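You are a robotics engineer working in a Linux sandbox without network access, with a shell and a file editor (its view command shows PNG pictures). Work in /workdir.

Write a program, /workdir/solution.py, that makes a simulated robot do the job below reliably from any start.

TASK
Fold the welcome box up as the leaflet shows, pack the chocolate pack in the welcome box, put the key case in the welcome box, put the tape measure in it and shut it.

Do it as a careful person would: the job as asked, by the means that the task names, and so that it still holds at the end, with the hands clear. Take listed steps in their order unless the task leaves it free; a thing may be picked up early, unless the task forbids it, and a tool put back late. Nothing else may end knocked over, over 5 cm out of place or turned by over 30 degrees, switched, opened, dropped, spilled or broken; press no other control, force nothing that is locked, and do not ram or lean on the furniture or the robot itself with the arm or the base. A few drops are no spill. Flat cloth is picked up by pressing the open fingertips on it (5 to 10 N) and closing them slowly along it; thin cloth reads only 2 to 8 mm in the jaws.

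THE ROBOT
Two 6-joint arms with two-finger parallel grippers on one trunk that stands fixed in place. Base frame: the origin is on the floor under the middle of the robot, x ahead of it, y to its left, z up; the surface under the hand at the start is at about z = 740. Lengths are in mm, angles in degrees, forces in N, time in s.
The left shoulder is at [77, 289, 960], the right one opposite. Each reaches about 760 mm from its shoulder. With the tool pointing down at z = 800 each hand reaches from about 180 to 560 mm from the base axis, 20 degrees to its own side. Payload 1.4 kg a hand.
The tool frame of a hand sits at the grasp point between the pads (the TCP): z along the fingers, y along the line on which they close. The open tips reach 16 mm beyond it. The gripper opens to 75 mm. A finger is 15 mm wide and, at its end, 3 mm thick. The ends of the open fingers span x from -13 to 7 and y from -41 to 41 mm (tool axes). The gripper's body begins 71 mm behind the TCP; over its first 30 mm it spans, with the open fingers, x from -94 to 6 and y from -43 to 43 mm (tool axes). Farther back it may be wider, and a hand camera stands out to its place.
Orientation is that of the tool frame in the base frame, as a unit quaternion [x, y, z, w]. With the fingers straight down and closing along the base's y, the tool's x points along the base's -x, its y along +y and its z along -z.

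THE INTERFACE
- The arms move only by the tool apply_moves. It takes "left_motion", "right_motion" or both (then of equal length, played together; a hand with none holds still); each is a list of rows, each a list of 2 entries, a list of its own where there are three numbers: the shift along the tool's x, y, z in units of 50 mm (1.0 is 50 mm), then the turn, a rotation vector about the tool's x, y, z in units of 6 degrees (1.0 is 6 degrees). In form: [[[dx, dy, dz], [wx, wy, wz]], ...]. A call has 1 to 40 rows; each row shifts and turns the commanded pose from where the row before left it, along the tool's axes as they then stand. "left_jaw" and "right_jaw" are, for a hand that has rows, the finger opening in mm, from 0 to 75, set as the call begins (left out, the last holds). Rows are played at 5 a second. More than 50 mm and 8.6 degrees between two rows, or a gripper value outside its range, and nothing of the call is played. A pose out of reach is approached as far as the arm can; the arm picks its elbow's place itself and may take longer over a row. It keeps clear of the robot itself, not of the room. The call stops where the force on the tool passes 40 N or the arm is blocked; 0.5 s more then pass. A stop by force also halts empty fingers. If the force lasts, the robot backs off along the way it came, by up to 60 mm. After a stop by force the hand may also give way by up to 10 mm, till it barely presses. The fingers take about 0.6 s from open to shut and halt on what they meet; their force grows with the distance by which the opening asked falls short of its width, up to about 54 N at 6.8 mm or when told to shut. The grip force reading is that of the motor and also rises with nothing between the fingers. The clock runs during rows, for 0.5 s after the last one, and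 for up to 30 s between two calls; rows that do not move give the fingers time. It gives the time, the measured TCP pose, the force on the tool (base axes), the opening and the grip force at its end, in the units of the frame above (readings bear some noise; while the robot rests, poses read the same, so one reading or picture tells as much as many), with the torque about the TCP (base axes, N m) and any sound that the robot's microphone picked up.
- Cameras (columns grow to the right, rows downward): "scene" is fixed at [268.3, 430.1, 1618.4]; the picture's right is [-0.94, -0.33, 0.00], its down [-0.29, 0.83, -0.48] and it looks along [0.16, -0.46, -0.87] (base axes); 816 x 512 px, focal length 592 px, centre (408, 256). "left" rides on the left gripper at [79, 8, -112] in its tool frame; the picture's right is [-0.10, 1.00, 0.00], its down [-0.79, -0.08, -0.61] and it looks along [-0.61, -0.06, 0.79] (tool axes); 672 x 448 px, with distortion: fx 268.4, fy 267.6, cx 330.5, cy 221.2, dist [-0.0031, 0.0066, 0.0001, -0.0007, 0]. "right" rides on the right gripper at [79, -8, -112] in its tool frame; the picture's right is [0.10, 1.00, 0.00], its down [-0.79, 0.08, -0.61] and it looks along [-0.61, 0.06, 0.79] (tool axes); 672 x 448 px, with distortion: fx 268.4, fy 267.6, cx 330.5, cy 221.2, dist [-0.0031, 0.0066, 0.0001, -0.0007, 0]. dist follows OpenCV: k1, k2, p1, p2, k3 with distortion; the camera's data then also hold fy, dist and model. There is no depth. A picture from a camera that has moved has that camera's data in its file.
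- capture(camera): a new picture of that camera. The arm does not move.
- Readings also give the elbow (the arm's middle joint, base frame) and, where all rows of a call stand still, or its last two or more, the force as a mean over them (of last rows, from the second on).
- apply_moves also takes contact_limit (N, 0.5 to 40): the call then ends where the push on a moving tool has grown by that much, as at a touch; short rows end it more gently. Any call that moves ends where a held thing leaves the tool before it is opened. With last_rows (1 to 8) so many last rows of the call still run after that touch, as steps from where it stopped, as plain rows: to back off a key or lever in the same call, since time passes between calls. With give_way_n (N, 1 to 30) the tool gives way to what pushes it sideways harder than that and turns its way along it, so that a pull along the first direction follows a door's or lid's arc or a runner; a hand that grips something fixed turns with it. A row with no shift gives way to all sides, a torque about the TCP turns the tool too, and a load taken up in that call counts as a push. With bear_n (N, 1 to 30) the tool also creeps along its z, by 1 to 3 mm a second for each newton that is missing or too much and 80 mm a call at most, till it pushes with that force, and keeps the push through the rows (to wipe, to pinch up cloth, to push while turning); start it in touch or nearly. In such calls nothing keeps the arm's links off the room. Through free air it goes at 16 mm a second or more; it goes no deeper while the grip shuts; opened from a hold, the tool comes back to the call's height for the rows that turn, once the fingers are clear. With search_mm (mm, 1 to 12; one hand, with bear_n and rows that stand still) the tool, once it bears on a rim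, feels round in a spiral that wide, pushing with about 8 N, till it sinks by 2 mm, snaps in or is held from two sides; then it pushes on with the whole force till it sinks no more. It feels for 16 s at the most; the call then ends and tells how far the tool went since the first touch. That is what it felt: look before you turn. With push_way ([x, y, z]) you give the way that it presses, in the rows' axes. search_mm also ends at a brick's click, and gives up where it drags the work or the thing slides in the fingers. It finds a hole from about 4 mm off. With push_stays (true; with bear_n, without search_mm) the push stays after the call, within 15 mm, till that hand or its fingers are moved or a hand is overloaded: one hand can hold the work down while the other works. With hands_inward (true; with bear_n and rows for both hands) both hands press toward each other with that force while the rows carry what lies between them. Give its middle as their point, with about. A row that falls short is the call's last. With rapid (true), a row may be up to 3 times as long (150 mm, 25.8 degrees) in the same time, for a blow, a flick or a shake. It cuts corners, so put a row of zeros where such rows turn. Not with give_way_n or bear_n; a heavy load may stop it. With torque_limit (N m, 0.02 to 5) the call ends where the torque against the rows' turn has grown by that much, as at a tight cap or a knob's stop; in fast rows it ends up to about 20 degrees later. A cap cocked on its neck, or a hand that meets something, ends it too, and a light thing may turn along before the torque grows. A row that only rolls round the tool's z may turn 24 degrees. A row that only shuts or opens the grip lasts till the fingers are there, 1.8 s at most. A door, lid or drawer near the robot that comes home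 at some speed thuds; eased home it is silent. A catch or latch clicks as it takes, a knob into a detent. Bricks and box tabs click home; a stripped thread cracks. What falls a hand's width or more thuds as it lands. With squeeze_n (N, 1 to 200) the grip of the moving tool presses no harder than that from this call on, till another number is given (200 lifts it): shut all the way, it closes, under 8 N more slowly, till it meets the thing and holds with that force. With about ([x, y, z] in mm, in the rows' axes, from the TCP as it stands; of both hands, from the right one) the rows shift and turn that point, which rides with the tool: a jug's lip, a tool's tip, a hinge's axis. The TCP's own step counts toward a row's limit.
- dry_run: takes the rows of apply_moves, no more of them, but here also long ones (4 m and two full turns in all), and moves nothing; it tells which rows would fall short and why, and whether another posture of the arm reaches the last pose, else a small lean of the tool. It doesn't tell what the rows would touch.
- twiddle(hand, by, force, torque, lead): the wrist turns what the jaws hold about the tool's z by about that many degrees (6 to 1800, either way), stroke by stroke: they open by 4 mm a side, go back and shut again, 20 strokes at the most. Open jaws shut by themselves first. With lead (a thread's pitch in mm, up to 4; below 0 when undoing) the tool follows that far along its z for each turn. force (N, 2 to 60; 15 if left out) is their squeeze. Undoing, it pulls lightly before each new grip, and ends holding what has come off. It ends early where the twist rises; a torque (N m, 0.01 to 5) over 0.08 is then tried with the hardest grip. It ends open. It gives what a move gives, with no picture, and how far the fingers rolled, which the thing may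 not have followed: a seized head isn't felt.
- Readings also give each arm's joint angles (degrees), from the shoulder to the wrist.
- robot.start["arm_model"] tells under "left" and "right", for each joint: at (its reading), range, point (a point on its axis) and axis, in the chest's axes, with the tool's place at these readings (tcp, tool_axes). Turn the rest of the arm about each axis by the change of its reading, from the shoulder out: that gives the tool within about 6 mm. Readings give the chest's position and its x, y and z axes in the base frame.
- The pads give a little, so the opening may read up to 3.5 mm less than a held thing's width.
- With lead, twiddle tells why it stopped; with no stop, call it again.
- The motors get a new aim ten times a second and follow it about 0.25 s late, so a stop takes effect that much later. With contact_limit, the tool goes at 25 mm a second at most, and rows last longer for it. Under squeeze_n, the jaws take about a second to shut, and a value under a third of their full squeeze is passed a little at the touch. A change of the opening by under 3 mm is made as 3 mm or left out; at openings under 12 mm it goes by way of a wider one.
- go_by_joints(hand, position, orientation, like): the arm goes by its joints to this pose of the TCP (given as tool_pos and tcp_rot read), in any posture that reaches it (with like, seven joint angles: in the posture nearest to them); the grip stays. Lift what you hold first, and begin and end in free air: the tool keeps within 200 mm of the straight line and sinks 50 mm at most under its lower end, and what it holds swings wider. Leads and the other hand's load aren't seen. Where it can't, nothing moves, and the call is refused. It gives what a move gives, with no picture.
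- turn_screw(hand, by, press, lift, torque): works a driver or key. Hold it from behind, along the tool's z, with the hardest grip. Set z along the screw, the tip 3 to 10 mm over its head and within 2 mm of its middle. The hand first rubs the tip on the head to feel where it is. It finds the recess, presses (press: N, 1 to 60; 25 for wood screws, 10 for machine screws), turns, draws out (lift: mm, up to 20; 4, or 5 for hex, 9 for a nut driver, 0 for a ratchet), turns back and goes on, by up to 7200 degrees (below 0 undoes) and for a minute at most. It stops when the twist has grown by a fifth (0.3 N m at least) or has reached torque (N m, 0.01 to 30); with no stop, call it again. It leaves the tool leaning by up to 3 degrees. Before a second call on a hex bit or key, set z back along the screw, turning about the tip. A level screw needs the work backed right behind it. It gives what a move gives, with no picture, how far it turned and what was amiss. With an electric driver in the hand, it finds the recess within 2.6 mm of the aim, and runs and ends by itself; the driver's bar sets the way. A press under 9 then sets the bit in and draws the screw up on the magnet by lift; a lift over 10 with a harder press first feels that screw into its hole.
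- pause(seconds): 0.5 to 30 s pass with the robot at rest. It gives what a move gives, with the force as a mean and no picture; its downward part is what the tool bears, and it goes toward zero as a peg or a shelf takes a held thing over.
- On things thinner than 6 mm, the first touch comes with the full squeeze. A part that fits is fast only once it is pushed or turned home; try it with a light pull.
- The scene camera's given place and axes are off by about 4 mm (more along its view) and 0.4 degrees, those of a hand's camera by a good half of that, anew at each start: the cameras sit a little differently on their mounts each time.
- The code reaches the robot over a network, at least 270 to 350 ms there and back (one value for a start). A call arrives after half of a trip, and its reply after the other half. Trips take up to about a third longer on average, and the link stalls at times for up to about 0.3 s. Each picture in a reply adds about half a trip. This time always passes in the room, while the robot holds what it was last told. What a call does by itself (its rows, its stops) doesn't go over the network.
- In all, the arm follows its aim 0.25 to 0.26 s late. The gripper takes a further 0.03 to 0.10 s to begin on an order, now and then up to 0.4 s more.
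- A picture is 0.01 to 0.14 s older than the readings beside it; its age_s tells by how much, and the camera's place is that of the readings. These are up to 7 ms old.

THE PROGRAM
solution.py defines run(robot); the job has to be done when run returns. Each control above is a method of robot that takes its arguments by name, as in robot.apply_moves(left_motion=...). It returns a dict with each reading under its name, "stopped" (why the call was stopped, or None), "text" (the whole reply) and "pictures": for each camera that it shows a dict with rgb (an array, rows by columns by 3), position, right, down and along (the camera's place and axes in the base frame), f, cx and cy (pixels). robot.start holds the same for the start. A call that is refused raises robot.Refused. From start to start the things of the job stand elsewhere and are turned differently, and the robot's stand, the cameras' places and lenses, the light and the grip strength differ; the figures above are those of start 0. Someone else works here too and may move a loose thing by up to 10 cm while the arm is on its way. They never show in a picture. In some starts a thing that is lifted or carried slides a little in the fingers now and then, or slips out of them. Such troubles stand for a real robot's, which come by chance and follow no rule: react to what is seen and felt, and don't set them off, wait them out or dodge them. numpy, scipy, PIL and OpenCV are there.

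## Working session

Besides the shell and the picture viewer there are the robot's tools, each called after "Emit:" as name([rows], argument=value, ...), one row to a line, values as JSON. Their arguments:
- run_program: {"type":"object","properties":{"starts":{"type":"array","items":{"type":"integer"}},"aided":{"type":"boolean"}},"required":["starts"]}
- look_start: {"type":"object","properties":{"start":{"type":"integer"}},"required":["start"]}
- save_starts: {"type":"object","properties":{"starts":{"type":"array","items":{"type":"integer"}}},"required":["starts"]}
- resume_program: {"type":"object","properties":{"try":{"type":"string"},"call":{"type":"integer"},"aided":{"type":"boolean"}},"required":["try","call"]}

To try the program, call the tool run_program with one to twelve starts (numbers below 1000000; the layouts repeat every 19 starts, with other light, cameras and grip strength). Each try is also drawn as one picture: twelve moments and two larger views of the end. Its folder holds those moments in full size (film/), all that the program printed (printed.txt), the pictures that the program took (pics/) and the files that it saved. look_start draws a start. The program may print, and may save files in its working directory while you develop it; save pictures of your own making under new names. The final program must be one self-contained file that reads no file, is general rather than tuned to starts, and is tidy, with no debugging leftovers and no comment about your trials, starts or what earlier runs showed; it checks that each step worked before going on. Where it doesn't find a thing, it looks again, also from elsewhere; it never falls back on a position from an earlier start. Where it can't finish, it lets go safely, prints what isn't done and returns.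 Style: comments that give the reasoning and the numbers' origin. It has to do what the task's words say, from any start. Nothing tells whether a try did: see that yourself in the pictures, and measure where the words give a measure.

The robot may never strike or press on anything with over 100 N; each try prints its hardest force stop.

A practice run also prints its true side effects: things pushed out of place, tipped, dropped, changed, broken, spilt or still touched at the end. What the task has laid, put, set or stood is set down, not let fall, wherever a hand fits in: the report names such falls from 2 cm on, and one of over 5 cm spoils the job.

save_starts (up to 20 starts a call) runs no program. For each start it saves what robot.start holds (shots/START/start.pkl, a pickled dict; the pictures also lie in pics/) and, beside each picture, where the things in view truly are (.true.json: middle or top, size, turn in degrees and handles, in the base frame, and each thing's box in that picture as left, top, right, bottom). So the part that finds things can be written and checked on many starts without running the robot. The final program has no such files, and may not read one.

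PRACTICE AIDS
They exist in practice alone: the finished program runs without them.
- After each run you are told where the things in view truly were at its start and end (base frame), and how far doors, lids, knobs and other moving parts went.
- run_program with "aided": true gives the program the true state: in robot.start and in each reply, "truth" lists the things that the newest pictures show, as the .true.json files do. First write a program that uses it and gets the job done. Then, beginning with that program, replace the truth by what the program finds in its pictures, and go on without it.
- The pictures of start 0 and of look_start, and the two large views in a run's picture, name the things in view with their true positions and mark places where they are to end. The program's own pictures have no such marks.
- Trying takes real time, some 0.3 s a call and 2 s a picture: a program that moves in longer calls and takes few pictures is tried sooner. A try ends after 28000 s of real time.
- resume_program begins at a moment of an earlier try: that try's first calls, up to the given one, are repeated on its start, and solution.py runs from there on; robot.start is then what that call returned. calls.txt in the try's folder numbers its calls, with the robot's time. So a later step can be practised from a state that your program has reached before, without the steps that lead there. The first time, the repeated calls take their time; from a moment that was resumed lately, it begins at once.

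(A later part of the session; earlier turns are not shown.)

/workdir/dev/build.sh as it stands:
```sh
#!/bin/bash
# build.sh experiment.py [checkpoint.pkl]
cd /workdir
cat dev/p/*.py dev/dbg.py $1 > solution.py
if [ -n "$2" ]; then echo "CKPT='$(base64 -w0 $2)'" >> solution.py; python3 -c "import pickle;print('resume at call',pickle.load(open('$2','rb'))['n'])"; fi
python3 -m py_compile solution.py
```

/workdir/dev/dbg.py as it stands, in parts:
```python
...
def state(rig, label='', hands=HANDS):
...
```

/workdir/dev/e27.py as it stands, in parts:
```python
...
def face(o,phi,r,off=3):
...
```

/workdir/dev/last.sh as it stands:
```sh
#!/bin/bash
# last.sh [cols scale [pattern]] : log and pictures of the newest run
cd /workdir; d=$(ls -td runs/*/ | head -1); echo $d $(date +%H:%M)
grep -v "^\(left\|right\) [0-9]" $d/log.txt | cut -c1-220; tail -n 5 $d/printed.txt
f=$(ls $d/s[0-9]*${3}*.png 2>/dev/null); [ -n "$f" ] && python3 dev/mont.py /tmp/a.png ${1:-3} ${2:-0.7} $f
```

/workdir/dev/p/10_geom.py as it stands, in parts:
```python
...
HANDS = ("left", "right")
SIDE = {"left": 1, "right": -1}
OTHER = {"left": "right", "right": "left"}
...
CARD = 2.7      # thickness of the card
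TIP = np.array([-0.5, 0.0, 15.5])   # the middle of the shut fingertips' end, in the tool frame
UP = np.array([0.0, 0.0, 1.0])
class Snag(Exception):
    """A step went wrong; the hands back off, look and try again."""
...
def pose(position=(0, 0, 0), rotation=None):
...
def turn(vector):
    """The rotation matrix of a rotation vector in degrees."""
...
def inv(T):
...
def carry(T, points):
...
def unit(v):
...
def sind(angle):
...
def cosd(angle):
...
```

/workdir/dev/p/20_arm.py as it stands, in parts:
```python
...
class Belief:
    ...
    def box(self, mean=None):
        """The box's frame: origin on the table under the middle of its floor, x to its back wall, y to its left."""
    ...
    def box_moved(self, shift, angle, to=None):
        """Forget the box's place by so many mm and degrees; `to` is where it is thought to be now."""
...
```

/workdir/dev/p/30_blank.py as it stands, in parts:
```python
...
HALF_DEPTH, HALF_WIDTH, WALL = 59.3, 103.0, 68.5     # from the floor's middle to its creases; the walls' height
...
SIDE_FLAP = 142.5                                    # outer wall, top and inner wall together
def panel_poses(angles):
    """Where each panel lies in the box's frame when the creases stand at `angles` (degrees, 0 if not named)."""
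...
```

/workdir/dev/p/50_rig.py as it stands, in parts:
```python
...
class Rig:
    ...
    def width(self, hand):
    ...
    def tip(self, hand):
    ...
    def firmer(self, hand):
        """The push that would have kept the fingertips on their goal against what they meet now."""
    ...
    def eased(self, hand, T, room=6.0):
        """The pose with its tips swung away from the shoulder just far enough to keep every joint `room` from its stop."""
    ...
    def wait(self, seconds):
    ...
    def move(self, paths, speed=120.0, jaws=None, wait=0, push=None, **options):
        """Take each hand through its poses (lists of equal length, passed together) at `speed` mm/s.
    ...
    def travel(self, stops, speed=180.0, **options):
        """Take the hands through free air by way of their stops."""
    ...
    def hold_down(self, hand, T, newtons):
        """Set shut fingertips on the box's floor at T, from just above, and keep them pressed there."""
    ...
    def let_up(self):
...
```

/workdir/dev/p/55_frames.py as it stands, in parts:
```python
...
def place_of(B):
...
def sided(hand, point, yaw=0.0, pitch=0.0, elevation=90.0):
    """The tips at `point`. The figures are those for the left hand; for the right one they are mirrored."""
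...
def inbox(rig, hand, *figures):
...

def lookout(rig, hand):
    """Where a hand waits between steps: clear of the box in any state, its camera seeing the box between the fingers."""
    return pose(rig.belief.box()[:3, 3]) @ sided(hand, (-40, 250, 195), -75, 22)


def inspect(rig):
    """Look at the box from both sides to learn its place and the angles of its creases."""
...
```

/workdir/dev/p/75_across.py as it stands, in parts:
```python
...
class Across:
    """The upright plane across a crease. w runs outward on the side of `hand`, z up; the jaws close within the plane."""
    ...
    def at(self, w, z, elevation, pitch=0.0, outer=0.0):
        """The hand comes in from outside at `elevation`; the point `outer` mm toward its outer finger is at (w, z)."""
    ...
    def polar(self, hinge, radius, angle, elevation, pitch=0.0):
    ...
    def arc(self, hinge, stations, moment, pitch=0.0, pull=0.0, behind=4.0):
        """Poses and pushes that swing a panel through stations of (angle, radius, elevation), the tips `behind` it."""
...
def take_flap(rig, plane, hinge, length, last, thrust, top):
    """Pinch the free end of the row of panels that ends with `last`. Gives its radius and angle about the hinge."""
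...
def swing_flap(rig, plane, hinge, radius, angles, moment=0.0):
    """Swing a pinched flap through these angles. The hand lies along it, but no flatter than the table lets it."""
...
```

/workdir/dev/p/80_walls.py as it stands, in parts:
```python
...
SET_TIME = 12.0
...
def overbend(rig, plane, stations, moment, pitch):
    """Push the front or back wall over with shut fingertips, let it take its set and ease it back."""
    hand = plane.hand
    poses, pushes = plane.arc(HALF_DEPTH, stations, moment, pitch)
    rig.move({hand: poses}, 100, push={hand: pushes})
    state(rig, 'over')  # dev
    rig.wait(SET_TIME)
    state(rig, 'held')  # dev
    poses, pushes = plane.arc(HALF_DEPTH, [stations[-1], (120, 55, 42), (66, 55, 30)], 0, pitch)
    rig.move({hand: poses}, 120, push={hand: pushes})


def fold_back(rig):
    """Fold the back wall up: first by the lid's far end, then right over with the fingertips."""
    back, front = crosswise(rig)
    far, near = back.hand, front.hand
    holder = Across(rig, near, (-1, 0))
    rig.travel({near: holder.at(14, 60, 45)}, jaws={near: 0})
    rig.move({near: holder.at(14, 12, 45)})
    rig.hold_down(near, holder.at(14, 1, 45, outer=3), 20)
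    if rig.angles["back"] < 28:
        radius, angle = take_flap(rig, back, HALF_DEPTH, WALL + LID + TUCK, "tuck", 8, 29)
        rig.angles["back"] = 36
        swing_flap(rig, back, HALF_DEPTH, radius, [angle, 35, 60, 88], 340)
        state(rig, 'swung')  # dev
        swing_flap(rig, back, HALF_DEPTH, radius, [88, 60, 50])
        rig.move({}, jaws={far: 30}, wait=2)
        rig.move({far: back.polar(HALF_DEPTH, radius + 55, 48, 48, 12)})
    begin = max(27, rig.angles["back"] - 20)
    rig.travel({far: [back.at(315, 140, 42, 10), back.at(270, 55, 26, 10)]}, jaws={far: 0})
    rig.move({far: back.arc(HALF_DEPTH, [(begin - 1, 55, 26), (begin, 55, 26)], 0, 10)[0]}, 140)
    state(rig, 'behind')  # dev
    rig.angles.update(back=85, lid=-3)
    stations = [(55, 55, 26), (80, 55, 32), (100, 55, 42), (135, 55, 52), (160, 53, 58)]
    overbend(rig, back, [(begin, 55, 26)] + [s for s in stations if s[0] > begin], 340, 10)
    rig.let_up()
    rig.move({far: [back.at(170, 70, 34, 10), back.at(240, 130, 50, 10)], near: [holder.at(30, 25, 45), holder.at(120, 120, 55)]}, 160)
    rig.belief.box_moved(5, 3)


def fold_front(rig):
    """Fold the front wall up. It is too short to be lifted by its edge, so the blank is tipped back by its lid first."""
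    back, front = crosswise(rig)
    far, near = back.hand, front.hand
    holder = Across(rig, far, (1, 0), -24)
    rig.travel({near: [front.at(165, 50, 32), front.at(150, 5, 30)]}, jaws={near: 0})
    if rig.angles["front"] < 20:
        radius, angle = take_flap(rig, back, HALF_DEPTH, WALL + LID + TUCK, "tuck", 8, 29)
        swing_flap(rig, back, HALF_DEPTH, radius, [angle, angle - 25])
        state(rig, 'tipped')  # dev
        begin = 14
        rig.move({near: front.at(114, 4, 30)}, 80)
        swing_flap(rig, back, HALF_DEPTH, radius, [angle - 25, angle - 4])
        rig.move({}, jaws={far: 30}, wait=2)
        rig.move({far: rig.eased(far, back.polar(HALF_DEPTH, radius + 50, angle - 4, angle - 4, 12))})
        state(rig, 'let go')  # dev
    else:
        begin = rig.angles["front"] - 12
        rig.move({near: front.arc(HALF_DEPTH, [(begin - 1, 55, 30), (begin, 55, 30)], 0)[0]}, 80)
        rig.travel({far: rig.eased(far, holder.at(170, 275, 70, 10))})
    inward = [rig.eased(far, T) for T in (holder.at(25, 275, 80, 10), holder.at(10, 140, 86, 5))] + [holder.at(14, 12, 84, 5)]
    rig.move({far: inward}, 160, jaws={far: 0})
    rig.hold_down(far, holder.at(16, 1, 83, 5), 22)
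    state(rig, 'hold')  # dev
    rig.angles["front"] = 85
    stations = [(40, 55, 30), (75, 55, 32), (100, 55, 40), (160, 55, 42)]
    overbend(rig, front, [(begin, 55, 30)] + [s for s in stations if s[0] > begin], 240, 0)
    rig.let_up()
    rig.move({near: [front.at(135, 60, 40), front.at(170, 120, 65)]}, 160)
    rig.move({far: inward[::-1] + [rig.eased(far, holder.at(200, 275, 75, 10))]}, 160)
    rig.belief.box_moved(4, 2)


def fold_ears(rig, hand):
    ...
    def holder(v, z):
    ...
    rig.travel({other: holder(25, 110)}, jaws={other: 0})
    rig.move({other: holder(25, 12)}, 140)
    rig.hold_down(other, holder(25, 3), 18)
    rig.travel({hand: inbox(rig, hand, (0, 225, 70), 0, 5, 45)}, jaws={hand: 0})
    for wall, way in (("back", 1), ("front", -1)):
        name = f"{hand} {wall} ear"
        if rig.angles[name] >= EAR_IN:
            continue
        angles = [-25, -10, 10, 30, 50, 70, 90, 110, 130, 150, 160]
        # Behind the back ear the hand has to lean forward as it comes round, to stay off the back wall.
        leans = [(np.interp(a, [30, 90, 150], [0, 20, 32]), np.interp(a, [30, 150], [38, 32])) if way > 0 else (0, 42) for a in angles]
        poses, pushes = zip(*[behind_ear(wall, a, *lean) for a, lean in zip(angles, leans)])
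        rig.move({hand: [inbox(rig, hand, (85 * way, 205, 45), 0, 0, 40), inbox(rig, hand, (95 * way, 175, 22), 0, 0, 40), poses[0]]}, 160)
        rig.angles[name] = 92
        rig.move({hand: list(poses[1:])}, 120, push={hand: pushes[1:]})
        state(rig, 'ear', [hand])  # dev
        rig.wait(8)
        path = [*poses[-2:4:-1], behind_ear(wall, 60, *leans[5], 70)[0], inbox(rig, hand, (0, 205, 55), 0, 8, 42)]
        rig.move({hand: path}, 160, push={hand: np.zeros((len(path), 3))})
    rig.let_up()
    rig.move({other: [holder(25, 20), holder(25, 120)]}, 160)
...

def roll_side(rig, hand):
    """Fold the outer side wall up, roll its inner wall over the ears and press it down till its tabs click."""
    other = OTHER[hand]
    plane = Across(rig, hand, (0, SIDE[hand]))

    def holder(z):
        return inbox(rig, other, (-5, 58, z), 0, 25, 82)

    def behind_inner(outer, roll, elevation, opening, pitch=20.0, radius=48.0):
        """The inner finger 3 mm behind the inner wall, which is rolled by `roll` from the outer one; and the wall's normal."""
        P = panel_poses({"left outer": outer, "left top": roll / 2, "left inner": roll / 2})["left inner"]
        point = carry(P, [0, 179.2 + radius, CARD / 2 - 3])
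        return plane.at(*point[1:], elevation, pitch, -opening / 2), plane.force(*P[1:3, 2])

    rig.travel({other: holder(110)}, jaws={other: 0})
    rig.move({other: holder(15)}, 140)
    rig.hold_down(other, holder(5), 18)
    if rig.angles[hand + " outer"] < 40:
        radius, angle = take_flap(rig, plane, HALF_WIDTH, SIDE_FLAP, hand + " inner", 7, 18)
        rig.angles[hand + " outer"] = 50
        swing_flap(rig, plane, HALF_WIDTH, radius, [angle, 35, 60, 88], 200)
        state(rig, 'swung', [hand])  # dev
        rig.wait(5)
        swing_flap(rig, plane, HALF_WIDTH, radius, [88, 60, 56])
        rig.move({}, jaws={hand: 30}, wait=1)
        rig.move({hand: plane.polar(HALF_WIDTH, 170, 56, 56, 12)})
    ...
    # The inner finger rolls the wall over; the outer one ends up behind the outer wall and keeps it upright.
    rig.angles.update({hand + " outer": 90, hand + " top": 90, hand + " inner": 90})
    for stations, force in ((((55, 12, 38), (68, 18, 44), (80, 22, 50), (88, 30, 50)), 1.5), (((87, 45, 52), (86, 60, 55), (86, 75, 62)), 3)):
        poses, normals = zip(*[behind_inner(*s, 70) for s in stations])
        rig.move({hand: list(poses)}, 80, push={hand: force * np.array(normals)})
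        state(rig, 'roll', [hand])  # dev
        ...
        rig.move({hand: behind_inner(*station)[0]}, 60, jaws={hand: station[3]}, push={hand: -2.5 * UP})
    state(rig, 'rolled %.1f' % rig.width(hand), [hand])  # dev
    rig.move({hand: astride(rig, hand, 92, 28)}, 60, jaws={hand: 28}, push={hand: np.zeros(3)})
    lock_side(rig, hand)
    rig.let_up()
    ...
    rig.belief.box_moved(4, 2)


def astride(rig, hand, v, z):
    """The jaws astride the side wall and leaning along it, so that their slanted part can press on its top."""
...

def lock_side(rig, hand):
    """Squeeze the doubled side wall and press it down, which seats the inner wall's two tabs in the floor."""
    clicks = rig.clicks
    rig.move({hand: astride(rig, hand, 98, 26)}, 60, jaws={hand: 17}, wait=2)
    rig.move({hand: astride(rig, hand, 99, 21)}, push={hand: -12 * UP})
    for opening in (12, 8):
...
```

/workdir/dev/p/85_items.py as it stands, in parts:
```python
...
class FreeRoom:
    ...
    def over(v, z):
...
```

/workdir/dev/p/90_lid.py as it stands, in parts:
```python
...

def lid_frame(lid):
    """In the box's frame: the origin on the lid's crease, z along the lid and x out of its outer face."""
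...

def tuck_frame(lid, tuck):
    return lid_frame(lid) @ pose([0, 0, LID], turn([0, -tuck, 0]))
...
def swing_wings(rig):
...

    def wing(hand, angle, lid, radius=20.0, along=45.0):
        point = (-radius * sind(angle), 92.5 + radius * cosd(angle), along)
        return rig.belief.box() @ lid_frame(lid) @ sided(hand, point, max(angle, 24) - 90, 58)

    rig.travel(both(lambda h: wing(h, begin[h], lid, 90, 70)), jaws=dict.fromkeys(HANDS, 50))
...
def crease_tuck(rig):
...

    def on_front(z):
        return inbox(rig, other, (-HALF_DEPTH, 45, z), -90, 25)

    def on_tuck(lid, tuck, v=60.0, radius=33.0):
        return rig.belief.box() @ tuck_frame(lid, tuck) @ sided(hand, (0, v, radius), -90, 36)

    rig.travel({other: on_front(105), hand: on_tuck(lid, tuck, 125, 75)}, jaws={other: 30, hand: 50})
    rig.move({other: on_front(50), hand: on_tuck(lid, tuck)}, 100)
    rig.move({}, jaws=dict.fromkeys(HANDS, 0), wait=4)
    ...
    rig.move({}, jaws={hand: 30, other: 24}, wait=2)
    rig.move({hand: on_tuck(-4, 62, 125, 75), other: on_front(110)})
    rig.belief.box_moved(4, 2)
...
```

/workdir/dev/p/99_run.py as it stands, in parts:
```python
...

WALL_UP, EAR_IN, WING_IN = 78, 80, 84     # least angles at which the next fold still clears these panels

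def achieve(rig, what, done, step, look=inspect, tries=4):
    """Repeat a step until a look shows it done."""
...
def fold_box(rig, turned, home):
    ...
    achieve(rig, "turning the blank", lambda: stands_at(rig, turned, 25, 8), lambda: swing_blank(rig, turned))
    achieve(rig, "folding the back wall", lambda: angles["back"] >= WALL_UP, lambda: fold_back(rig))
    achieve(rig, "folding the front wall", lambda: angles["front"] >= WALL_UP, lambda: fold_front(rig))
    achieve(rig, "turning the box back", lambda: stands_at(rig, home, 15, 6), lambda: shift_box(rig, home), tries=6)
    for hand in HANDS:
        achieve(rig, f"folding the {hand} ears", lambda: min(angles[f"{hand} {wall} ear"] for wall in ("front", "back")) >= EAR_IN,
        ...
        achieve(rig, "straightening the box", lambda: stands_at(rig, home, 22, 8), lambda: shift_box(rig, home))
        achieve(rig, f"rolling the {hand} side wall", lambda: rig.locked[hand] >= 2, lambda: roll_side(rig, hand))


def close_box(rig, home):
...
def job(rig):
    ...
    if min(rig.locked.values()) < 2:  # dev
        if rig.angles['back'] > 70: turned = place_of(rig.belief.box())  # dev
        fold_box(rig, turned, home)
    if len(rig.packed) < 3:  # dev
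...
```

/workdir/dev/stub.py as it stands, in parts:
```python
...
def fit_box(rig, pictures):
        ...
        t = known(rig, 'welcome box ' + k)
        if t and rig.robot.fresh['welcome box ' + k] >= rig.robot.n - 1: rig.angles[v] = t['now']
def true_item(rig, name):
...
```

```bash
cd /workdir; python3 - <<'E'
import re
p='dev/p/80_walls.py'; s=open(p).read()
s=s.replace('''    rig.move({hand: poses}, 100, push={hand: pushes})
    state(rig, 'over')  # dev
''','''    rig.move({hand: poses}, 100, push={hand: pushes})
    state(rig, 'over')  # dev
    # From 135 degrees on the ears' roots wedge against the side flaps; every further 2 N gain about a degree.
    for _ in range(2):
        force = rig.firmer(hand)
        rig.move({}, push={hand: force * min(1, 20 / np.linalg.norm(force))}, wait=1)
        state(rig, 'firmer')  # dev
''')
s=s.replace('''    if rig.angles["back"] < 28:''','''    if rig.angles["back"] < 38:''')
s=s.replace('''        rig.angles["back"] = 36
        swing_flap(rig, back, HALF_DEPTH, radius, [angle, 35, 60, 88], 340)
        state(rig, 'swung')  # dev
        swing_flap(rig, back, HALF_DEPTH, radius, [88, 60, 50])
        rig.move({}, jaws={far: 30}, wait=2)
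        rig.move({far: back.polar(HALF_DEPTH, radius + 55, 48, 48, 12)})
    begin = max(27, rig.angles["back"] - 20)
    rig.travel({far: [back.at(315, 140, 42, 10), back.at(270, 55, 26, 10)]}, jaws={far: 0})
    rig.move({far: back.arc(HALF_DEPTH, [(begin - 1, 55, 26), (begin, 55, 26)], 0, 10)[0]}, 140)
''','''        rig.angles["back"] = 48
        swing_flap(rig, back, HALF_DEPTH, radius, [angle, 35, 60, 88, 96], 340)
        state(rig, 'swung')  # dev
        rig.wait(7)
        swing_flap(rig, back, HALF_DEPTH, radius, [96, 88, 60, 56])
        rig.move({}, jaws={far: 30}, wait=2)
        rig.move({far: back.polar(HALF_DEPTH, radius + 55, 54, 54, 12)})
    begin = max(30, rig.angles["back"] - 20)
    rig.travel({far: [back.at(315, 150, 42, 10), back.at(270, 55, 28, 10)]}, jaws={far: 0})
    rig.move({far: back.arc(HALF_DEPTH, [(begin - 1, 55, 28), (begin, 55, 28)], 0, 10)[0]}, 140)
''')
s=s.replace('''    stations = [(55, 55, 26), (80, 55, 32), (100, 55, 42), (135, 55, 52), (160, 53, 58)]
    overbend(rig, back, [(begin, 55, 26)] +''','''    stations = [(55, 55, 28), (80, 55, 32), (100, 55, 42), (135, 55, 52), (158, 53, 58)]
    overbend(rig, back, [(begin, 55, 28)] +''')
s=s.replace("(100, 55, 40), (160, 55, 42)]","(100, 55, 40), (158, 55, 42)]")
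s=s.replace('''        angles = [-25, -10, 10, 30, 50, 70, 90, 110, 130, 150, 160]
''','''        angles = [-32, -10, 10, 30, 50, 70, 90, 110, 130, 150 if way > 0 else 141]
''')
s=s.replace("inbox(rig, hand, (95 * way, 175, 22), 0, 0, 40)","inbox(rig, hand, (100 * way, 172, 22), 0, 0, 40)")
a=s.index("    if rig.angles[hand + \" outer\"] < 40:"); b=s.index("    state(rig, 'rolled %.1f'")
s=s[:a]+'''    outer, roll = rig.angles[hand + " outer"], rig.angles[hand + " top"] + rig.angles[hand + " inner"]
    if outer < 40 and roll < 45:
        radius, angle = take_flap(rig, plane, HALF_WIDTH, SIDE_FLAP, hand + " inner", 7, 18)
        rig.angles[hand + " outer"], outer, roll = 47, 47, 6
        swing_flap(rig, plane, HALF_WIDTH, radius, [angle, 35, 60, 88], 200)
        state(rig, 'swung', [hand])  # dev
        rig.wait(5)
        swing_flap(rig, plane, HALF_WIDTH, radius, [88, 60, 56])
        rig.move({}, jaws={hand: 30}, wait=1)
        rig.move({hand: plane.polar(HALF_WIDTH, 170, 56, 56, 12)})
    entry = behind_inner(outer - 7, roll, radius=48 if roll < 45 else 36)[0]
    rig.travel({hand: rig.eased(hand, entry @ pose([0, 0, -55]))}, jaws={hand: 70})
    rig.move({hand: entry})
    state(rig, 'behind', [hand])  # dev
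    # The inner finger rolls the wall over; the outer one ends up behind the outer wall and keeps it upright.
    rig.angles.update({hand + " outer": 90, hand + " top": 90, hand + " inner": 90})
    for stations, force in ((((55, 12), (68, 18), (80, 22), (87, 30)), 1.5), (((86, 45), (85, 60), (85, 75)), 3)):
        poses, normals = zip(*[behind_inner(max(o, outer), max(r, roll + 5)) for o, r in stations])
        rig.move({hand: list(poses)}, 80, push={hand: force * np.array(normals)})
        state(rig, 'roll', [hand])  # dev
    for o, r, opening, pitch in ((86, 90, 66, 20), (88, 105, 62, 20), (89, 120, 56, 28), (90, 135, 47, 36), (90, 150, 36, 42)):
        rig.move({hand: behind_inner(o, max(r, roll + 5), opening, pitch)[0]}, 60, jaws={hand: opening}, push={hand: -2.5 * UP})
        state(rig, 'roll %d' % r, [hand])  # dev
        if rig.tip(hand)[2] > carry(rig.goal[hand], TIP)[2] + 11:
            raise Snag("the inner wall is caught on an ear")
'''+s[b:]
s=s.replace('''    def behind_inner(outer, roll, elevation, opening, pitch=20.0, radius=48.0):''','''    def behind_inner(outer, roll, opening=70.0, pitch=20.0, radius=48.0):''')
s=s.replace('''        point = carry(P, [0, 179.2 + radius, CARD / 2 - 3])
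''','''        point = carry(P, [0, 179.2 + radius, CARD / 2 - 3])
        elevation = np.interp(outer + roll, [50, 70, 100, 145, 175, 205, 220], [36, 38, 49, 55, 70, 87, 90])
''')
s=s.replace('''def roll_side(rig, hand):''','''def square_walls(rig):
    """Folding the ears leaves both walls leaning out, and the ears then stand too high for the side walls to roll over.

    One hand sets the front wall upright and keeps it so; the other brings the back wall forward by the lid's wing."""
    hand, other = HANDS
    front, back, lid = (rig.angles[name] for name in ("front", "back", "lid"))
    wing = rig.angles[hand + " wing"] + 8
    rig.travel({other: on_front(rig, other, front, 110), hand: on_wing(rig, hand, wing, lid, back, 90, 70)}, jaws={other: 36, hand: 50})
    rig.move({other: on_front(rig, other, front), hand: on_wing(rig, hand, wing, lid, back)}, 80)
    rig.move({}, jaws=dict.fromkeys(HANDS, 0), wait=4)
    state(rig, 'pinch %.1f %.1f' % (rig.width('left'), rig.width('right')))  # dev
    if min(rig.width(h) for h in HANDS) < 1:
        raise Snag("the fingers missed the front wall or the wing")
    rig.angles.update(front=85, back=85, lid=0)
    rig.move({other: on_front(rig, other, 91)}, 60, push={other: -5 * UP})
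    rig.move({hand: [on_wing(rig, hand, wing, *angles) for angles in np.linspace([lid, back], [3, 93], 4)[1:]]}, 80)
    state(rig, 'upright')  # dev
    rig.wait(2)
    rig.move({other: on_front(rig, other, 87), hand: on_wing(rig, hand, wing, 1, 87)}, 60, push={other: np.zeros(3)})
    rig.move({}, jaws=dict.fromkeys(HANDS, 30), wait=2)
    rig.move({other: on_front(rig, other, 87, 110), hand: on_wing(rig, hand, wing, 1, 87, 90, 70)})
    rig.belief.box_moved(4, 2)


def roll_side(rig, hand):''')
open(p,'w').write(s)

p='dev/p/55_frames.py'; s=open(p).read()
s=s.replace('''def lookout(rig, hand):''','''def lid_frame(lid, back=90.0):
    """In the box's frame: the origin on the lid's crease, z along the lid and x out of its outer face."""
    return pose([HALF_DEPTH, 0, CARD / 2], turn([0, 90 - back, 0])) @ pose([0, 0, WALL], turn([0, -lid, 0]))


def on_front(rig, hand, front, height=50.0):
    """The jaws astride the front wall. The hand leans to its own side, which keeps its wrist off the tuck flap."""
    return rig.belief.box() @ pose([-HALF_DEPTH, 0, CARD / 2], turn([0, front - 90, 0])) @ sided(hand, (0, 52, height), -90, 50)


def on_wing(rig, hand, wing, lid, back=90.0, radius=20.0, along=45.0):
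    """The jaws astride a wing, `radius` from its crease. The wrist cannot turn back far enough to lie along a flat one."""
    point = (-radius * sind(wing), 92.5 + radius * cosd(wing), along)
    return rig.belief.box() @ lid_frame(lid, back) @ sided(hand, point, max(wing, 24) - 90, 58)


def lookout(rig, hand):''')
open(p,'w').write(s)

p='dev/p/90_lid.py'; s=open(p).read()
a=s.index("def lid_frame"); b=s.index("def tuck_frame")
s=s[:a]+s[b:]
s=s.replace('''    def wing(hand, angle, lid, radius=20.0, along=45.0):
        point = (-radius * sind(angle), 92.5 + radius * cosd(angle), along)
        return rig.belief.box() @ lid_frame(lid) @ sided(hand, point, max(angle, 24) - 90, 58)
''','''    def wing(hand, angle, lid, *place):
        return on_wing(rig, hand, angle, lid, 90, *place)
''')
s=s.replace('''    def on_front(z):
        return inbox(rig, other, (-HALF_DEPTH, 45, z), -90, 25)

''','')
s=s.replace("on_front(105)","on_front(rig, other, 90, 105)").replace("on_front(50)","on_front(rig, other, 90)").replace("on_front(110)","on_front(rig, other, 90, 110)")
open(p,'w').write(s)

p='dev/p/99_run.py'; s=open(p).read()
s=s.replace('''        achieve(rig, f"rolling the {hand} side wall", lambda: rig.locked[hand] >= 2, lambda: roll_side(rig, hand))
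''','''        achieve(rig, f"rolling the {hand} side wall", lambda: rig.locked[hand] >= 2,
                lambda: roll_side(rig, hand) if rig.squared else square_walls(rig), tries=6)
''')
open(p,'w').write(s)
E
grep -n "squared" dev/p/*.py
```

```text
dev/p/99_run.py:44:                lambda: roll_side(rig, hand) if rig.squared else square_walls(rig), tries=6)
```

```bash
cd /workdir; python3 - <<'E'
p='dev/p/80_walls.py'; s=open(p).read()
a=s.index("def roll_side(rig, hand):"); b=s.index("def astride(")
s=s[:a]+'''def rolled(rig, hand):
    return rig.angles[hand + " top"] + rig.angles[hand + " inner"]


def roll_side(rig, hand):
    """Fold the outer side wall up and roll its inner wall over the ears."""
    plane = Across(rig, hand, (0, SIDE[hand]))

    def behind_inner(outer, roll, opening=70.0, pitch=20.0, radius=48.0):
        """The inner finger 3 mm behind the inner wall, which is rolled by `roll` from the outer one; and the wall's normal."""
        P = panel_poses({"left outer": outer, "left top": roll / 2, "left inner": roll / 2})["left inner"]
        point = carry(P, [0, 179.2 + radius, CARD / 2 - 3])
        elevation = np.interp(outer + roll, [50, 70, 100, 145, 175, 205, 220], [36, 38, 49, 55, 70, 87, 90])
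        return plane.at(*point[1:], elevation, pitch, -opening / 2), plane.force(*P[1:3, 2])

    outer, roll = rig.angles[hand + " outer"], rolled(rig, hand)
    if outer < 40 and roll < 45:
        radius, angle = take_flap(rig, plane, HALF_WIDTH, SIDE_FLAP, hand + " inner", 7, 18)
        rig.angles[hand + " outer"], outer, roll = 47, 47, 6
        swing_flap(rig, plane, HALF_WIDTH, radius, [angle, 35, 60, 88], 200)
        state(rig, 'swung', [hand])  # dev
        rig.wait(5)
        swing_flap(rig, plane, HALF_WIDTH, radius, [88, 60, 56])
        rig.move({}, jaws={hand: 30}, wait=1)
        rig.move({hand: plane.polar(HALF_WIDTH, 170, 56, 56, 12)})
    entry = behind_inner(outer - 7, roll, radius=48 if roll < 45 else 36)[0]
    rig.travel({hand: rig.eased(hand, entry @ pose([0, 0, -55]))}, jaws={hand: 70})
    rig.move({hand: entry})
    state(rig, 'behind', [hand])  # dev
    # The inner finger rolls the wall over; the outer one ends up behind the outer wall and keeps it upright.
    rig.angles.update({hand + " outer": 54, hand + " top": 35, hand + " inner": 50})
    for stations, force in ((((55, 12), (68, 18), (80, 22), (87, 30)), 1.5), (((86, 45), (85, 60), (85, 75)), 3)):
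        poses, normals = zip(*[behind_inner(max(o, outer), max(r, roll + 5)) for o, r in stations])
        rig.move({hand: list(poses)}, 80, push={hand: force * np.array(normals)})
        state(rig, 'roll', [hand])  # dev
    for o, r, opening, pitch in ((86, 90, 66, 20), (88, 105, 62, 20), (89, 120, 56, 28), (90, 135, 47, 36), (90, 150, 36, 42)):
        rig.move({hand: behind_inner(o, max(r, roll + 5), opening, pitch)[0]}, 60, jaws={hand: opening}, push={hand: -2.5 * UP})
        state(rig, 'roll %d' % r, [hand])  # dev
        if rig.tip(hand)[2] > carry(rig.goal[hand], TIP)[2] + 11:
            raise Snag("the inner wall is caught on an ear")
    rig.angles.update({hand + " outer": 90, hand + " top": 86, hand + " inner": 94})


def floor_holder(rig, hand, z):
    """Shut fingertips over the floor at the hand's own end of the box, leaning to the front, away from the lid."""
    return inbox(rig, hand, (-5, 58, z), 0, 25, 82)


def fold_side(rig, hand):
    """Roll one side wall over and lock it, while the other hand holds the floor down."""
    other = OTHER[hand]
    if not any(rig.locked.values()) and rolled(rig, hand) < 150:
        square_walls(rig)
        inspect(rig)
    rig.travel({other: floor_holder(rig, other, 110)}, jaws={other: 0})
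    rig.move({other: floor_holder(rig, other, 15)}, 140)
    rig.hold_down(other, floor_holder(rig, other, 5), 18)
    if rolled(rig, hand) < 150:
        roll_side(rig, hand)
    else:
        rig.travel({hand: astride(rig, hand, 94, 105)}, jaws={hand: 40})
        rig.move({hand: astride(rig, hand, 92, 36)}, 80)
    lock_side(rig, hand)
    rig.let_up()
    rig.move({other: [floor_holder(rig, other, z) for z in (30, 120)]}, 140)
    rig.belief.box_moved(4, 2)


'''+s[b:]
s=s.replace('''    clicks = rig.clicks
    rig.move({hand: astride(rig, hand, 98, 26)}''','''    clicks = rig.clicks
    rig.move({hand: astride(rig, hand, 92, 28)}, 60, jaws={hand: 28}, push={hand: np.zeros(3)})
    rig.move({hand: astride(rig, hand, 98, 26)}''')
open(p,'w').write(s)
p='dev/p/99_run.py'; s=open(p).read()
s=s.replace('''lambda: rig.locked[hand] >= 2,
                lambda: roll_side(rig, hand) if rig.squared else square_walls(rig), tries=6)''','''lambda: rig.locked[hand] >= 2, lambda: fold_side(rig, hand))''')
s=s.replace('''        if rig.angles['back'] > 70: turned = place_of(rig.belief.box())  # dev
''','''        if rig.angles['back'] > 60: turned = place_of(rig.belief.box())  # dev
''')
s=s.replace('''    achieve(rig, "folding the back wall", lambda: angles["back"] >= WALL_UP,''','''    achieve(rig, "folding the back wall", lambda: angles["back"] >= WALL_UP
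            or angles["left back ear"] > 50  # dev
            ,''')
s=s.replace('''    achieve(rig, "folding the front wall", lambda: angles["front"] >= WALL_UP,''','''    achieve(rig, "folding the front wall", lambda: angles["front"] >= WALL_UP
            or angles["left back ear"] > 50  # dev
            ,''')
s=s.replace("WALL_UP, EAR_IN, WING_IN = 78, 80, 84","WALL_UP, EAR_IN, WING_IN = 76, 76, 84")
open(p,'w').write(s)
p='dev/p/90_lid.py'; s=open(p).read()
s=s.replace('''    def holder(z):
        return inbox(rig, other, (-5, 58, z), 0, 25, 82)

''','''    def holder(z):
        return floor_holder(rig, other, z)

''')
open(p,'w').write(s)
E
dev/build.sh dev/stub.py && python3 dev/dry.py 2 1 0 2>&1 | tail -20; dev/build.sh dev/stub.py runs/055_start2/ck_065.pkl
```

```text
2
  aside chocolate pack [ 313. -299.   97.] [ 300.  -428.     1.9]
1
  aside key case [566. 205.  32.] [492. 424. -14.]
0
  aside chocolate pack [ 398. -338.  -22.] [ 396.  -448.     6.2]
  aside key case [ 340.  260. -136.] [308.  360.  -16.4]
  aside tape measure [578. 116.  88.] [508.  296.  -30.5]
tight joints: {}
resume at call 65
```

Emit:
resume_program(try="055_start2", call=65, aided=true)

```text
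start 2: the program ran to its end; ended at 619 s after 204 calls; force stops 0; side effects: none; picture: runs/058_start2/film.png
truly, at the start (base frame, mm): welcome box middle [370.0, 42.0, 741.0], turned -98.0 degrees; chocolate pack middle [313.0, -299.0, 748.0], turned 97.0 degrees; welcome box inside top [373.0, 42.0, 743.0], turned -98.0 degrees; key case middle [379.0, 376.0, 748.0], turned -167.0 degrees; tape measure middle [575.0, 325.0, 748.0], turned -155.0 degrees; welcome box left wall top middle [394.0, 216.0, 741.0], turned to 0.0 degrees (shut 90.0, open 0.0); welcome box left inner wall middle [399.0, 253.0, 741.0], turned to 0.0 degrees (shut 90.0, open 0.0); welcome box left outer wall middle [389.0, 179.0, 741.0], turned to -0.0 degrees (shut 90.0, open 0.0); welcome box left front ear middle [296.0, 180.0, 741.0], turned to -0.0 degrees (shut 90.0, open 0.0); welcome box left back ear middle [478.0, 155.0, 741.0], turned to 0.0 degrees (shut 90.0, open 0.0); welcome box right front ear middle [261.0, -70.0, 741.0], turned to -0.0 degrees (shut 90.0, open 0.0); welcome box right outer wall middle [350.0, -95.0, 741.0], turned to -0.0 degrees (shut 90.0, open 0.0); welcome box right wall top middle [345.0, -132.0, 741.0], turned to 0.0 degrees (shut 90.0, open 0.0); welcome box right inner wall middle [340.0, -169.0, 741.0], turned to 0.0 degrees (shut 90.0, open 0.0); welcome box front wall middle [277.0, 55.0, 741.0], turned to 0.0 degrees (shut 90.0, open 0.0); welcome box left lid wing middle [570.0, 133.0, 741.0], turned to 0.0 degrees (shut 90.0, open 0.0)
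truly, at the end (base frame, mm): welcome box middle [399.0, -10.0, 741.0], turned -92.0 degrees; chocolate pack middle [298.0, -421.0, 748.0], turned 2.0 degrees; welcome box inside top [403.0, -10.0, 743.0], turned -92.0 degrees; key case middle [379.0, 376.0, 748.0], turned -167.0 degrees; tape measure middle [575.0, 325.0, 748.0], turned -155.0 degrees; welcome box left wall top middle [404.0, 137.0, 798.0], turned to 44.6 degrees (shut 90.0, open 0.0); welcome box left inner wall middle [403.0, 105.0, 814.0], turned to 64.0 degrees (shut 90.0, open 0.0); welcome box right lid wing middle [487.0, -131.0, 863.0], turned to -0.0 degrees (shut 90.0, open 0.0); welcome box left lid wing middle [493.0, 104.0, 864.0], turned to 7.6 degrees (shut 90.0, open 0.0); welcome box right inner wall middle [391.0, -223.0, 742.0], turned to -0.0 degrees (shut 90.0, open 0.0); welcome box right wall top middle [393.0, -186.0, 742.0], turned to 0.1 degrees (shut 90.0, open 0.0); welcome box left outer wall middle [404.0, 115.0, 768.0], turned to 50.4 degrees (shut 90.0, open 0.0); welcome box left front ear middle [367.0, 93.0, 777.0], turned to 84.8 degrees (shut 90.0, open 0.0); welcome box right front ear middle [360.0, -109.0, 777.0], turned to 90.1 degrees (shut 90.0, open 0.0); welcome box right outer wall middle [394.0, -148.0, 742.0], turned to 0.2 degrees (shut 90.0, open 0.0); welcome box right back ear middle [472.0, -137.0, 771.0], turned to -24.7 degrees (shut 90.0, open 0.0)
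truly, parts that move: welcome box left wall top turns from 90 (shut) to 0 (open) degrees: 0 at the start, 0 to 88.1 on the way, 44.6 at the end; welcome box left inner wall turns from 90 (shut) to 0 (open) degrees: 0 at the start, -1.6 to 110 on the way, 64 at the end; welcome box left outer wall turns from 90 (shut) to 0 (open) degrees: -0 at the start, -0 to 89.9 on the way, 50.4 at the end; welcome box left front ear turns from 90 (shut) to 0 (open) degrees: -0 at the start, -31.4 to 143.4 on the way, 84.8 at the end; welcome box left back ear turns from 90 (shut) to 0 (open) degrees: 0 at the start, -56.3 to 0 on the way, -24.3 at the end; welcome box right front ear turns from 90 (shut) to 0 (open) degrees: -0 at the start, -31.4 to 152.2 on the way, 90.1 at the end; welcome box right outer wall turns from 90 (shut) to 0 (open) degrees: -0 at the start, -0 to 0.7 on the way, 0.2 at the end; welcome box right wall top turns from 90 (shut) to 0 (open) degrees: 0 at the start, 0 to 0.1 on the way, 0.1 at the end
rolling the left side wall: the fingers missed the front wall or the wing; trying again
rolling the left side wall: the fingers missed the front wall or the wing; trying again
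rolling the left side wall: the fingers missed the front wall or the wing; trying again
gave up rolling the left side wall
```

```bash
cd /workdir; dev/last.sh
```

```text
runs/058_start2/ 02:08
>> folding the back wall
#76 thrust R (285,-1,3) d(-3,-1,1) F(-7.3,0.1,0.5) |  box 398,2,741 y-87 t0
#77 lifted R (251,-2,126) d(-5,-2,1) F(-6.3,0.6,-1.8) | B=11 lid=23 tuck=7 box 398,2,741 y-87 t0
#79 let go R (311,0,129) d(1,0,1) F(-0.5,0.3,-1.1) |  box 398,2,741 y-87 t0
#81 under R (272,0,38) d(0,0,1) F(0.5,0.7,0.5) | lid=9 box 398,2,741 y-87 t0
#82 pinch 2.2 R (274,0,42) d(-6,0,8) F(1.0,-0.4,-1.7) | lid=12 tuck=18 box 398,2,741 y-87 t0
#83 swung L (-12,0,0) d(0,0,-3) F(0.3,-0.2,-19.4) R (44,2,219) d(8,2,-4) F(-3.2,-0.4,3.2) | B=87 lid=13 tuck=-12 box 399,0,741 y-86 t0
#89 behind L (-12,1,-0) d(0,1,-3) F(-0.6,-0.5,-19.5) R (109,-4,26) d(0,-4,1) F(-0.5,0.5,-0.0) | B=44 lid=9 box 399,-1,741 y-86 t0
#90 over L (-11,1,0) d(1,1,-3) F(0.2,-0.4,-19.4) R (14,-3,38) d(2,-3,13) F(-7.8,2.7,-13.1) | B=141 lid=-14 Lbe=-12 Rbe=-12 box 399,-1,741 y-86 t0
#91 firmer L (-10,0,0) d(2,0,-3) F(2.6,-1.5,-19.2) R (11,-3,34) d(-1,-3,9) F(-10.5,4.4,-17.7) | B=146 lid=-20 Lbe=-25 Rbe=-25 box 399,-1,741 y-86 t0
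#92 firmer L (-10,-1,0) d(1,-1,-3) F(3.9,-2.1,-19.5) R (9,-4,31) d(-3,-4,6) F(-11.0,5.3,-19.5) | B=149 lid=-24 Lbe=-34 Rbe=-34 box 399,-1,741 y-86 t0
#93 held L (-10,-1,0) d(2,-1,-3) F(3.9,-2.1,-19.7) R (6,-3,26) d(-5,-3,1) F(-8.5,4.5,-16.5) | B=154 lid=-32 Lbe=-56 Rbe=-56 box 399,-1,741 y-86 t0
#99 inspected | B=90 lid=-14 tuck=-2 Lbe=-31 Rbe=-31 box 399,-1,741 y-86 t0
>> folding the front wall
#104 tipped L (-150,-22,4) d(0,2,-1) F(0.2,-0.0,0.2) R (185,0,189) d(-4,0,7) F(-0.2,0.9,-2.0) | B=75 lid=-21 tuck=1 Rbe=-27 box 399,-8,747 y-86 t3
#108 let go L (-115,-24,4) d(-1,0,-0) F(1.4,0.5,-0.7) R (128,2,265) d(0,2,-1) F(-0.3,0.2,-1.1) | B=88 lid=-15 box 400,-9,744 y-86 t3
#111 hold L (-116,-24,3) d(-2,0,-1) F(1.3,0.5,-0.2) R (18,-28,-2) d(2,-4,-3) F(0.2,0.1,-21.2) | F=6 B=88 lid=-15 Lbe=-30 Rbe=-27 box 400,-9,741 y-86 t0
#112 over L (-17,-23,29) d(-7,1,3) F(6.9,0.2,-7.6) R (16,-29,-1) d(0,-5,-2) F(-0.3,0.1,-21.0) | F=140 B=88 lid=-15 Lfe=-8 Lbe=-30 Rfe=-8 Rbe=-27 box 400,-9,741 y-86 t0
#113 firmer L (-15,-23,27) d(-5,1,1) F(11.2,0.4,-10.9) R (15,-29,-1) d(-1,-5,-2) F(-2.8,0.0,-20.7) | F=143 B=88 lid=-15 Lfe=-18 Lbe=-30 Rfe=-18 Rbe=-27 box 400,-9,741 y-86 t0
#114 firmer L (-14,-23,25) d(-4,1,-0) F(13.0,0.4,-11.7) R (14,-29,-1) d(-2,-5,-2) F(-4.5,-0.0,-20.4) | F=146 B=88 lid=-15 Lfe=-26 Lbe=-30 Rfe=-26 Rbe=-27 box 400,-9,741 y-86 t0
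#115 held L (-13,-24,25) d(-3,0,-1) F(12.3,0.5,-10.9) R (14,-29,-1) d(-2,-5,-2) F(-4.5,-0.0,-20.4) | F=148 B=88 lid=-15 Lfe=-31 Lbe=-30 Rfe=-31 Rbe=-27 box 400,-9,741 y-86 t0
#122 inspected | F=88 B=88 lid=-15 Lfe=-15 Lbe=-30 Rfe=-15 Rbe=-27 box 400,-9,741 y-86 t0
>> turning the box back
#125 pinch 2.5 L (-61,30,49) d(0,0,-1) F(-0.1,-0.1,-0.1) | F=88 B=87 lid=-15 Lfe=-15 Lbe=-30 Rfe=-15 box 399,-8,741 y-86 t0
#131 inspected | Lfe=-15 Rfe=-15 Rbe=-27 box 401,4,741 y-17 t0
>> turning the box back
#134 pinch 2.5 L (-61,31,49) d(0,1,-1) F(-0.2,-0.1,0.5) | F=87 B=83 lid=-15 Lfe=-15 Lbe=-30 Rfe=-15 box 400,4,742 y-17 t0
#140 inspected | Lfe=-15 Rfe=-15 Rbe=-27 box 409,4,742 y0 t0
>> folding the left ears
#147 ear L (43,70,19) d(6,1,4) F(-0.1,0.4,0.5) | F=86 B=82 Lfe=-15 Lbe=-31 Rfe=-15 Rbe=-27 box 409,3,741 y0 t0
#151 ear L (-37,75,14) d(-5,1,-1) F(-0.8,-1.8,-0.4) | F=81 B=82 lid=-15 Lfe=142 Lbe=-31 Rfe=-15 Rbe=-27 box 409,0,741 y1 t0
#159 inspected | Lfe=85 Rfe=-15 Rbe=-27 box 410,0,741 y1 t0
>> folding the right ears
#166 ear R (42,-71,18) d(6,-1,3) F(-0.1,-0.3,0.1) | F=81 B=82 Lfe=85 Lbe=-31 Rfe=-15 Rbe=-31 box 410,0,741 y1 t0
#170 ear R (-39,-72,13) d(-7,2,-2) F(-1.7,-0.3,0.2) | F=81 B=82 lid=-15 Lfe=85 Lbe=-31 Rfe=152 Rbe=-31 box 410,2,741 y0 t0
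#178 inspected | Lfe=85 Lbe=-31 Rfe=90 box 410,2,741 y0 t0
>> rolling the left side wall
#181 pinch 2.2 2.5 L (68,111,115) d(-4,-1,2) F(0.8,-0.7,-2.2) R (-63,-53,50) d(-2,-1,-2) F(-0.6,-1.2,1.1) | F=88 B=81 lid=-9 Lfe=85 Lbe=-31 Lw=23 Rfe=90 box 406,-9,742 y0 t0
#183 upright L (40,111,113) d(-8,-1,-1) F(3.8,-2.4,-2.7) R (-61,-53,49) d(-2,-1,-3) F(-0.2,-1.2,-3.1) | F=91 B=90 lid=2 Lfe=85 Lbe=-31 Lw=23 Rfe=90 box 406,-10,741 y0 t0
#190 inspected | Lfe=85 Lw=10 Rfe=90 Rbe=-31 box 408,-12,741 y0 t0
#201 thrust L (2,224,3) d(2,-5,0) F(0.2,-5.8,1.6) | F=86 B=89 Lfe=85 Lbe=-31 Rfe=90 Rbe=-31 box 408,-13,741 y0 t0
#202 lifted L (2,209,56) d(2,-11,7) F(0.3,-5.2,-0.8) | F=86 B=89 Lfe=85 Lbe=-31 Lo=4 Lt=21 Li=16 Rfe=90 Rbe=-31 box 408,-13,741 y0 t0
#204 let go L (-1,250,53) d(-1,-1,1) F(0.1,0.3,0.6) | F=86 B=89 lid=-4 Lt=7 Li=3 Rfe=90 Rbe=-31 box 408,-13,741 y0 t0
#206 under L (0,213,37) d(0,1,0) F(0.1,-0.0,0.6) | F=86 B=89 Lfe=85 Lbe=-31 Lo=3 Lt=9 Li=5 Rfe=90 Rbe=-31 box 408,-13,741 y0 t0
#207 pinch 2.2 L (0,218,37) d(0,-1,2) F(-0.4,0.5,-0.1) | F=86 B=89 Lfe=85 Lbe=-31 Lo=7 Lt=15 Li=11 Rfe=90 Rbe=-31 box 408,-12,741 y0 t0
#208 swung L (-1,116,122) d(-1,8,1) F(0.0,-3.1,2.3) | F=86 B=86 Lfe=88 Lo=81 Lt=5 Li=-2 Lw=11 Rfe=90 Rbe=-31 Ro=1 box 408,-12,741 y0 t0
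#214 behind L (-3,216,54) d(-3,-2,-1) F(-0.9,0.9,0.3) | F=86 B=81 Lfe=85 Lbe=-31 Lo=44 Lt=7 Li=3 Rfe=90 Rbe=-31 Ro=1 box 408,-12,741 y0 t0
#215 roll L (2,114,101) d(2,0,1) F(0.2,-2.7,-3.1) | F=85 B=81 Lfe=88 Lbe=-36 Lo=83 Lt=22 Li=14 Lw=11 Rfe=90 Rbe=-31 Ro=1 box 408,-12,742 y0 t0
#216 roll L (2,92,80) d(2,0,1) F(0.2,-1.7,-4.3) | F=85 B=81 Lfe=88 Lbe=-37 Lo=83 Lt=56 Li=17 Lw=11 Rfe=90 Rbe=-31 Ro=1 box 408,-12,741 y0 t0
#217 roll 90 L (1,89,70) d(1,2,-1) F(-0.5,-0.2,-2.2) | F=85 B=81 Lfe=88 Lbe=-37 Lo=82 Lt=74 Li=17 Lw=11 Rfe=90 Rbe=-31 Ro=1 box 408,-12,741 y0 t0
#218 roll 105 L (1,87,63) d(1,4,1) F(-0.1,-0.9,-3.5) | F=85 B=81 Lfe=90 Lbe=-37 Lo=82 Lt=88 Li=16 Lw=11 Rfe=90 Rbe=-31 Ro=1 box 408,-12,741 y0 t0
#219 roll 120 L (1,85,58) d(1,2,6) F(0.5,-0.8,-4.0) | F=86 B=81 Lfe=91 Lbe=-38 Lo=83 Lt=77 Li=38 Lw=11 Rfe=90 Rbe=-31 Ro=1 box 408,-12,742 y0 t0
#220 roll 135 L (3,87,51) d(3,3,10) F(0.7,-1.0,-4.2) | F=86 B=80 Lfe=89 Lbe=-38 Lo=85 Lt=65 Li=64 Lw=11 Rfe=90 Rbe=-31 Ro=1 box 407,-12,742 y0 t0
#221 roll 150 L (5,89,39) d(5,1,7) F(1.3,-0.8,-6.4) | F=86 B=78 Lfe=89 Lbe=-38 Lo=88 Lt=66 Li=83 Rfe=90 Rbe=-30 box 407,-12,742 y0 t0
   #223 STOPPED stopped in row 3 (left hand): the held thing left the tool; the commanded pose is now the measured one
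#227 squeezed 9.0 L (22,99,18) d(-6,0,-3) F(-2.7,0.9,-6.3) | F=86 B=76 Lfe=90 Lbe=-37 Lo=90 Lt=70 Li=110 Rfe=90 Rbe=-29 Ro=1 box 410,-13,743 y-1 t1
#230 pressed L (18,100,14) d(-10,0,-5) F(-2.8,1.2,-12.8) | F=86 B=76 Lfe=90 Lbe=-37 Lo=90 Lt=70 Li=109 Rfe=90 Rbe=-29 Ro=1 box 410,-13,743 y-1 t1
#239 inspected | Lfe=85 Lo=51 Lt=45 Li=64 Lw=11 Rfe=90 Rbe=-28 Ro=1 box 412,-15,742 y-2 t1
>> rolling the left side wall
#242 pinch 0.0 2.5 L (65,112,115) d(2,1,0) F(0.2,-0.4,-0.3) R (-66,-53,49) d(-3,-1,-2) F(0.2,0.3,-0.1) | F=86 lid=-6 Lfe=85 Lbe=-27 Lo=51 Lt=45 Li=64 Lw=9 Rfe=90 box 407,-14,742 y-2 t0
SNAG the fingers missed the front wall or the wing
#249 inspected | Lfe=85 Lo=51 Lt=45 Li=64 Lw=9 Rfe=90 Rbe=-26 box 407,-14,742 y-2 t0
>> rolling the left side wall
#252 pinch 0.0 2.5 L (65,111,115) d(2,-1,-0) F(-0.5,0.6,0.6) R (-66,-53,49) d(-2,-1,-2) F(-0.2,-0.2,-0.0) | F=85 lid=-6 Lfe=85 Lbe=-24 Lo=50 Lt=45 Li=64 Lw=8 Rfe=90 box 403,-12,742 y-2 t0
SNAG the fingers missed the front wall or the wing
#259 inspected | Lfe=85 Lo=50 Lt=45 Li=64 Lw=8 Rfe=90 Rbe=-25 box 403,-12,741 y-2 t0
>> rolling the left side wall
#262 pinch 0.0 2.5 L (64,112,115) d(0,0,0) F(0.2,-0.3,-0.2) R (-67,-53,51) d(-3,-1,-1) F(-0.1,-0.3,0.3) | F=85 lid=-6 Lfe=85 Lbe=-24 Lo=50 Lt=45 Li=64 Lw=8 Rfe=90 box 399,-10,742 y-2 t0
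SNAG the fingers missed the front wall or the wing
#269 inspected | Lfe=85 Lo=50 Lt=45 Li=64 Lw=8 Rfe=90 Rbe=-25 box 399,-10,741 y-2 t0
GAVE UP GiveUp('rolling the left side wall')
end Lfe=85 Lo=50 Lt=45 Li=64 Lw=8 Rfe=90 Rbe=-25 box 399,-10,741 y-2 t0 t 618.1
rolling the left side wall: the fingers missed the front wall or the wing; trying again
rolling the left side wall: the fingers missed the front wall or the wing; trying again
rolling the left side wall: the fingers missed the front wall or the wing; trying again
gave up rolling the left side wall
```

```bash
cd /workdir; python3 - <<'E'
p='dev/p/80_walls.py'; s=open(p).read()
a=s.index("    # From 135 degrees on the ears' roots"); b=s.index("    rig.wait(SET_TIME)\n    state(rig, 'held')")
s=s[:a]+'''    # From 135 degrees on the ears' roots wedge against the side flaps; another 4 N take the wall to about 145.
    rig.move({}, push={hand: pushes[-1] + 4 * unit(pushes[-1])})
    state(rig, 'firmer')  # dev
'''+s[b:]
s=s.replace('''        angles = [-32, -10, 10, 30, 50, 70, 90, 110, 130, 150 if way > 0 else 141]
''','''        angles = [min(rig.angles[name], 0) - 22, -10, 10, 30, 50, 70, 90, 110, 130, 150 if way > 0 else 143]
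''')
s=s.replace('''        rig.move({hand: [inbox(rig, hand, (85 * way, 205, 45), 0, 0, 40), inbox(rig, hand, (100 * way, 172, 22), 0, 0, 40), poses[0]]}, 160)
''','''        behind = abs(carry(inv(rig.belief.box()) @ poses[0], TIP)[0]) + 12
        rig.move({hand: [inbox(rig, hand, (85 * way, 205, 45), 0, 0, 40), inbox(rig, hand, (behind * way, 172, 22), 0, 0, 40), poses[0]]}, 160)
''')
s=s.replace("np.linspace([lid, back], [3, 93], 4)[1:]","np.linspace([lid, back], [lid + 5, 93], 4)[1:]").replace("rig.angles.update(front=85, back=85, lid=0)","rig.angles.update(front=85, back=85, lid=lid + 2)").replace("wing, 1, 87","wing, lid + 3, 87")
s=s.replace("[angle, angle - 25]","[angle, angle - 28]").replace("[angle - 25, angle - 4]","[angle - 28, angle - 4]")
open(p,'w').write(s)
p='dev/stub.py'; s=open(p).read()
s=s.replace("rig.robot.fresh['welcome box ' + k] >= rig.robot.n - 1","rig.robot.fresh['welcome box ' + k] >= rig.robot.n - 5")
open(p,'w').write(s)
E
dev/build.sh dev/stub.py runs/055_start2/ck_065.pkl
```

```text
resume at call 65
```

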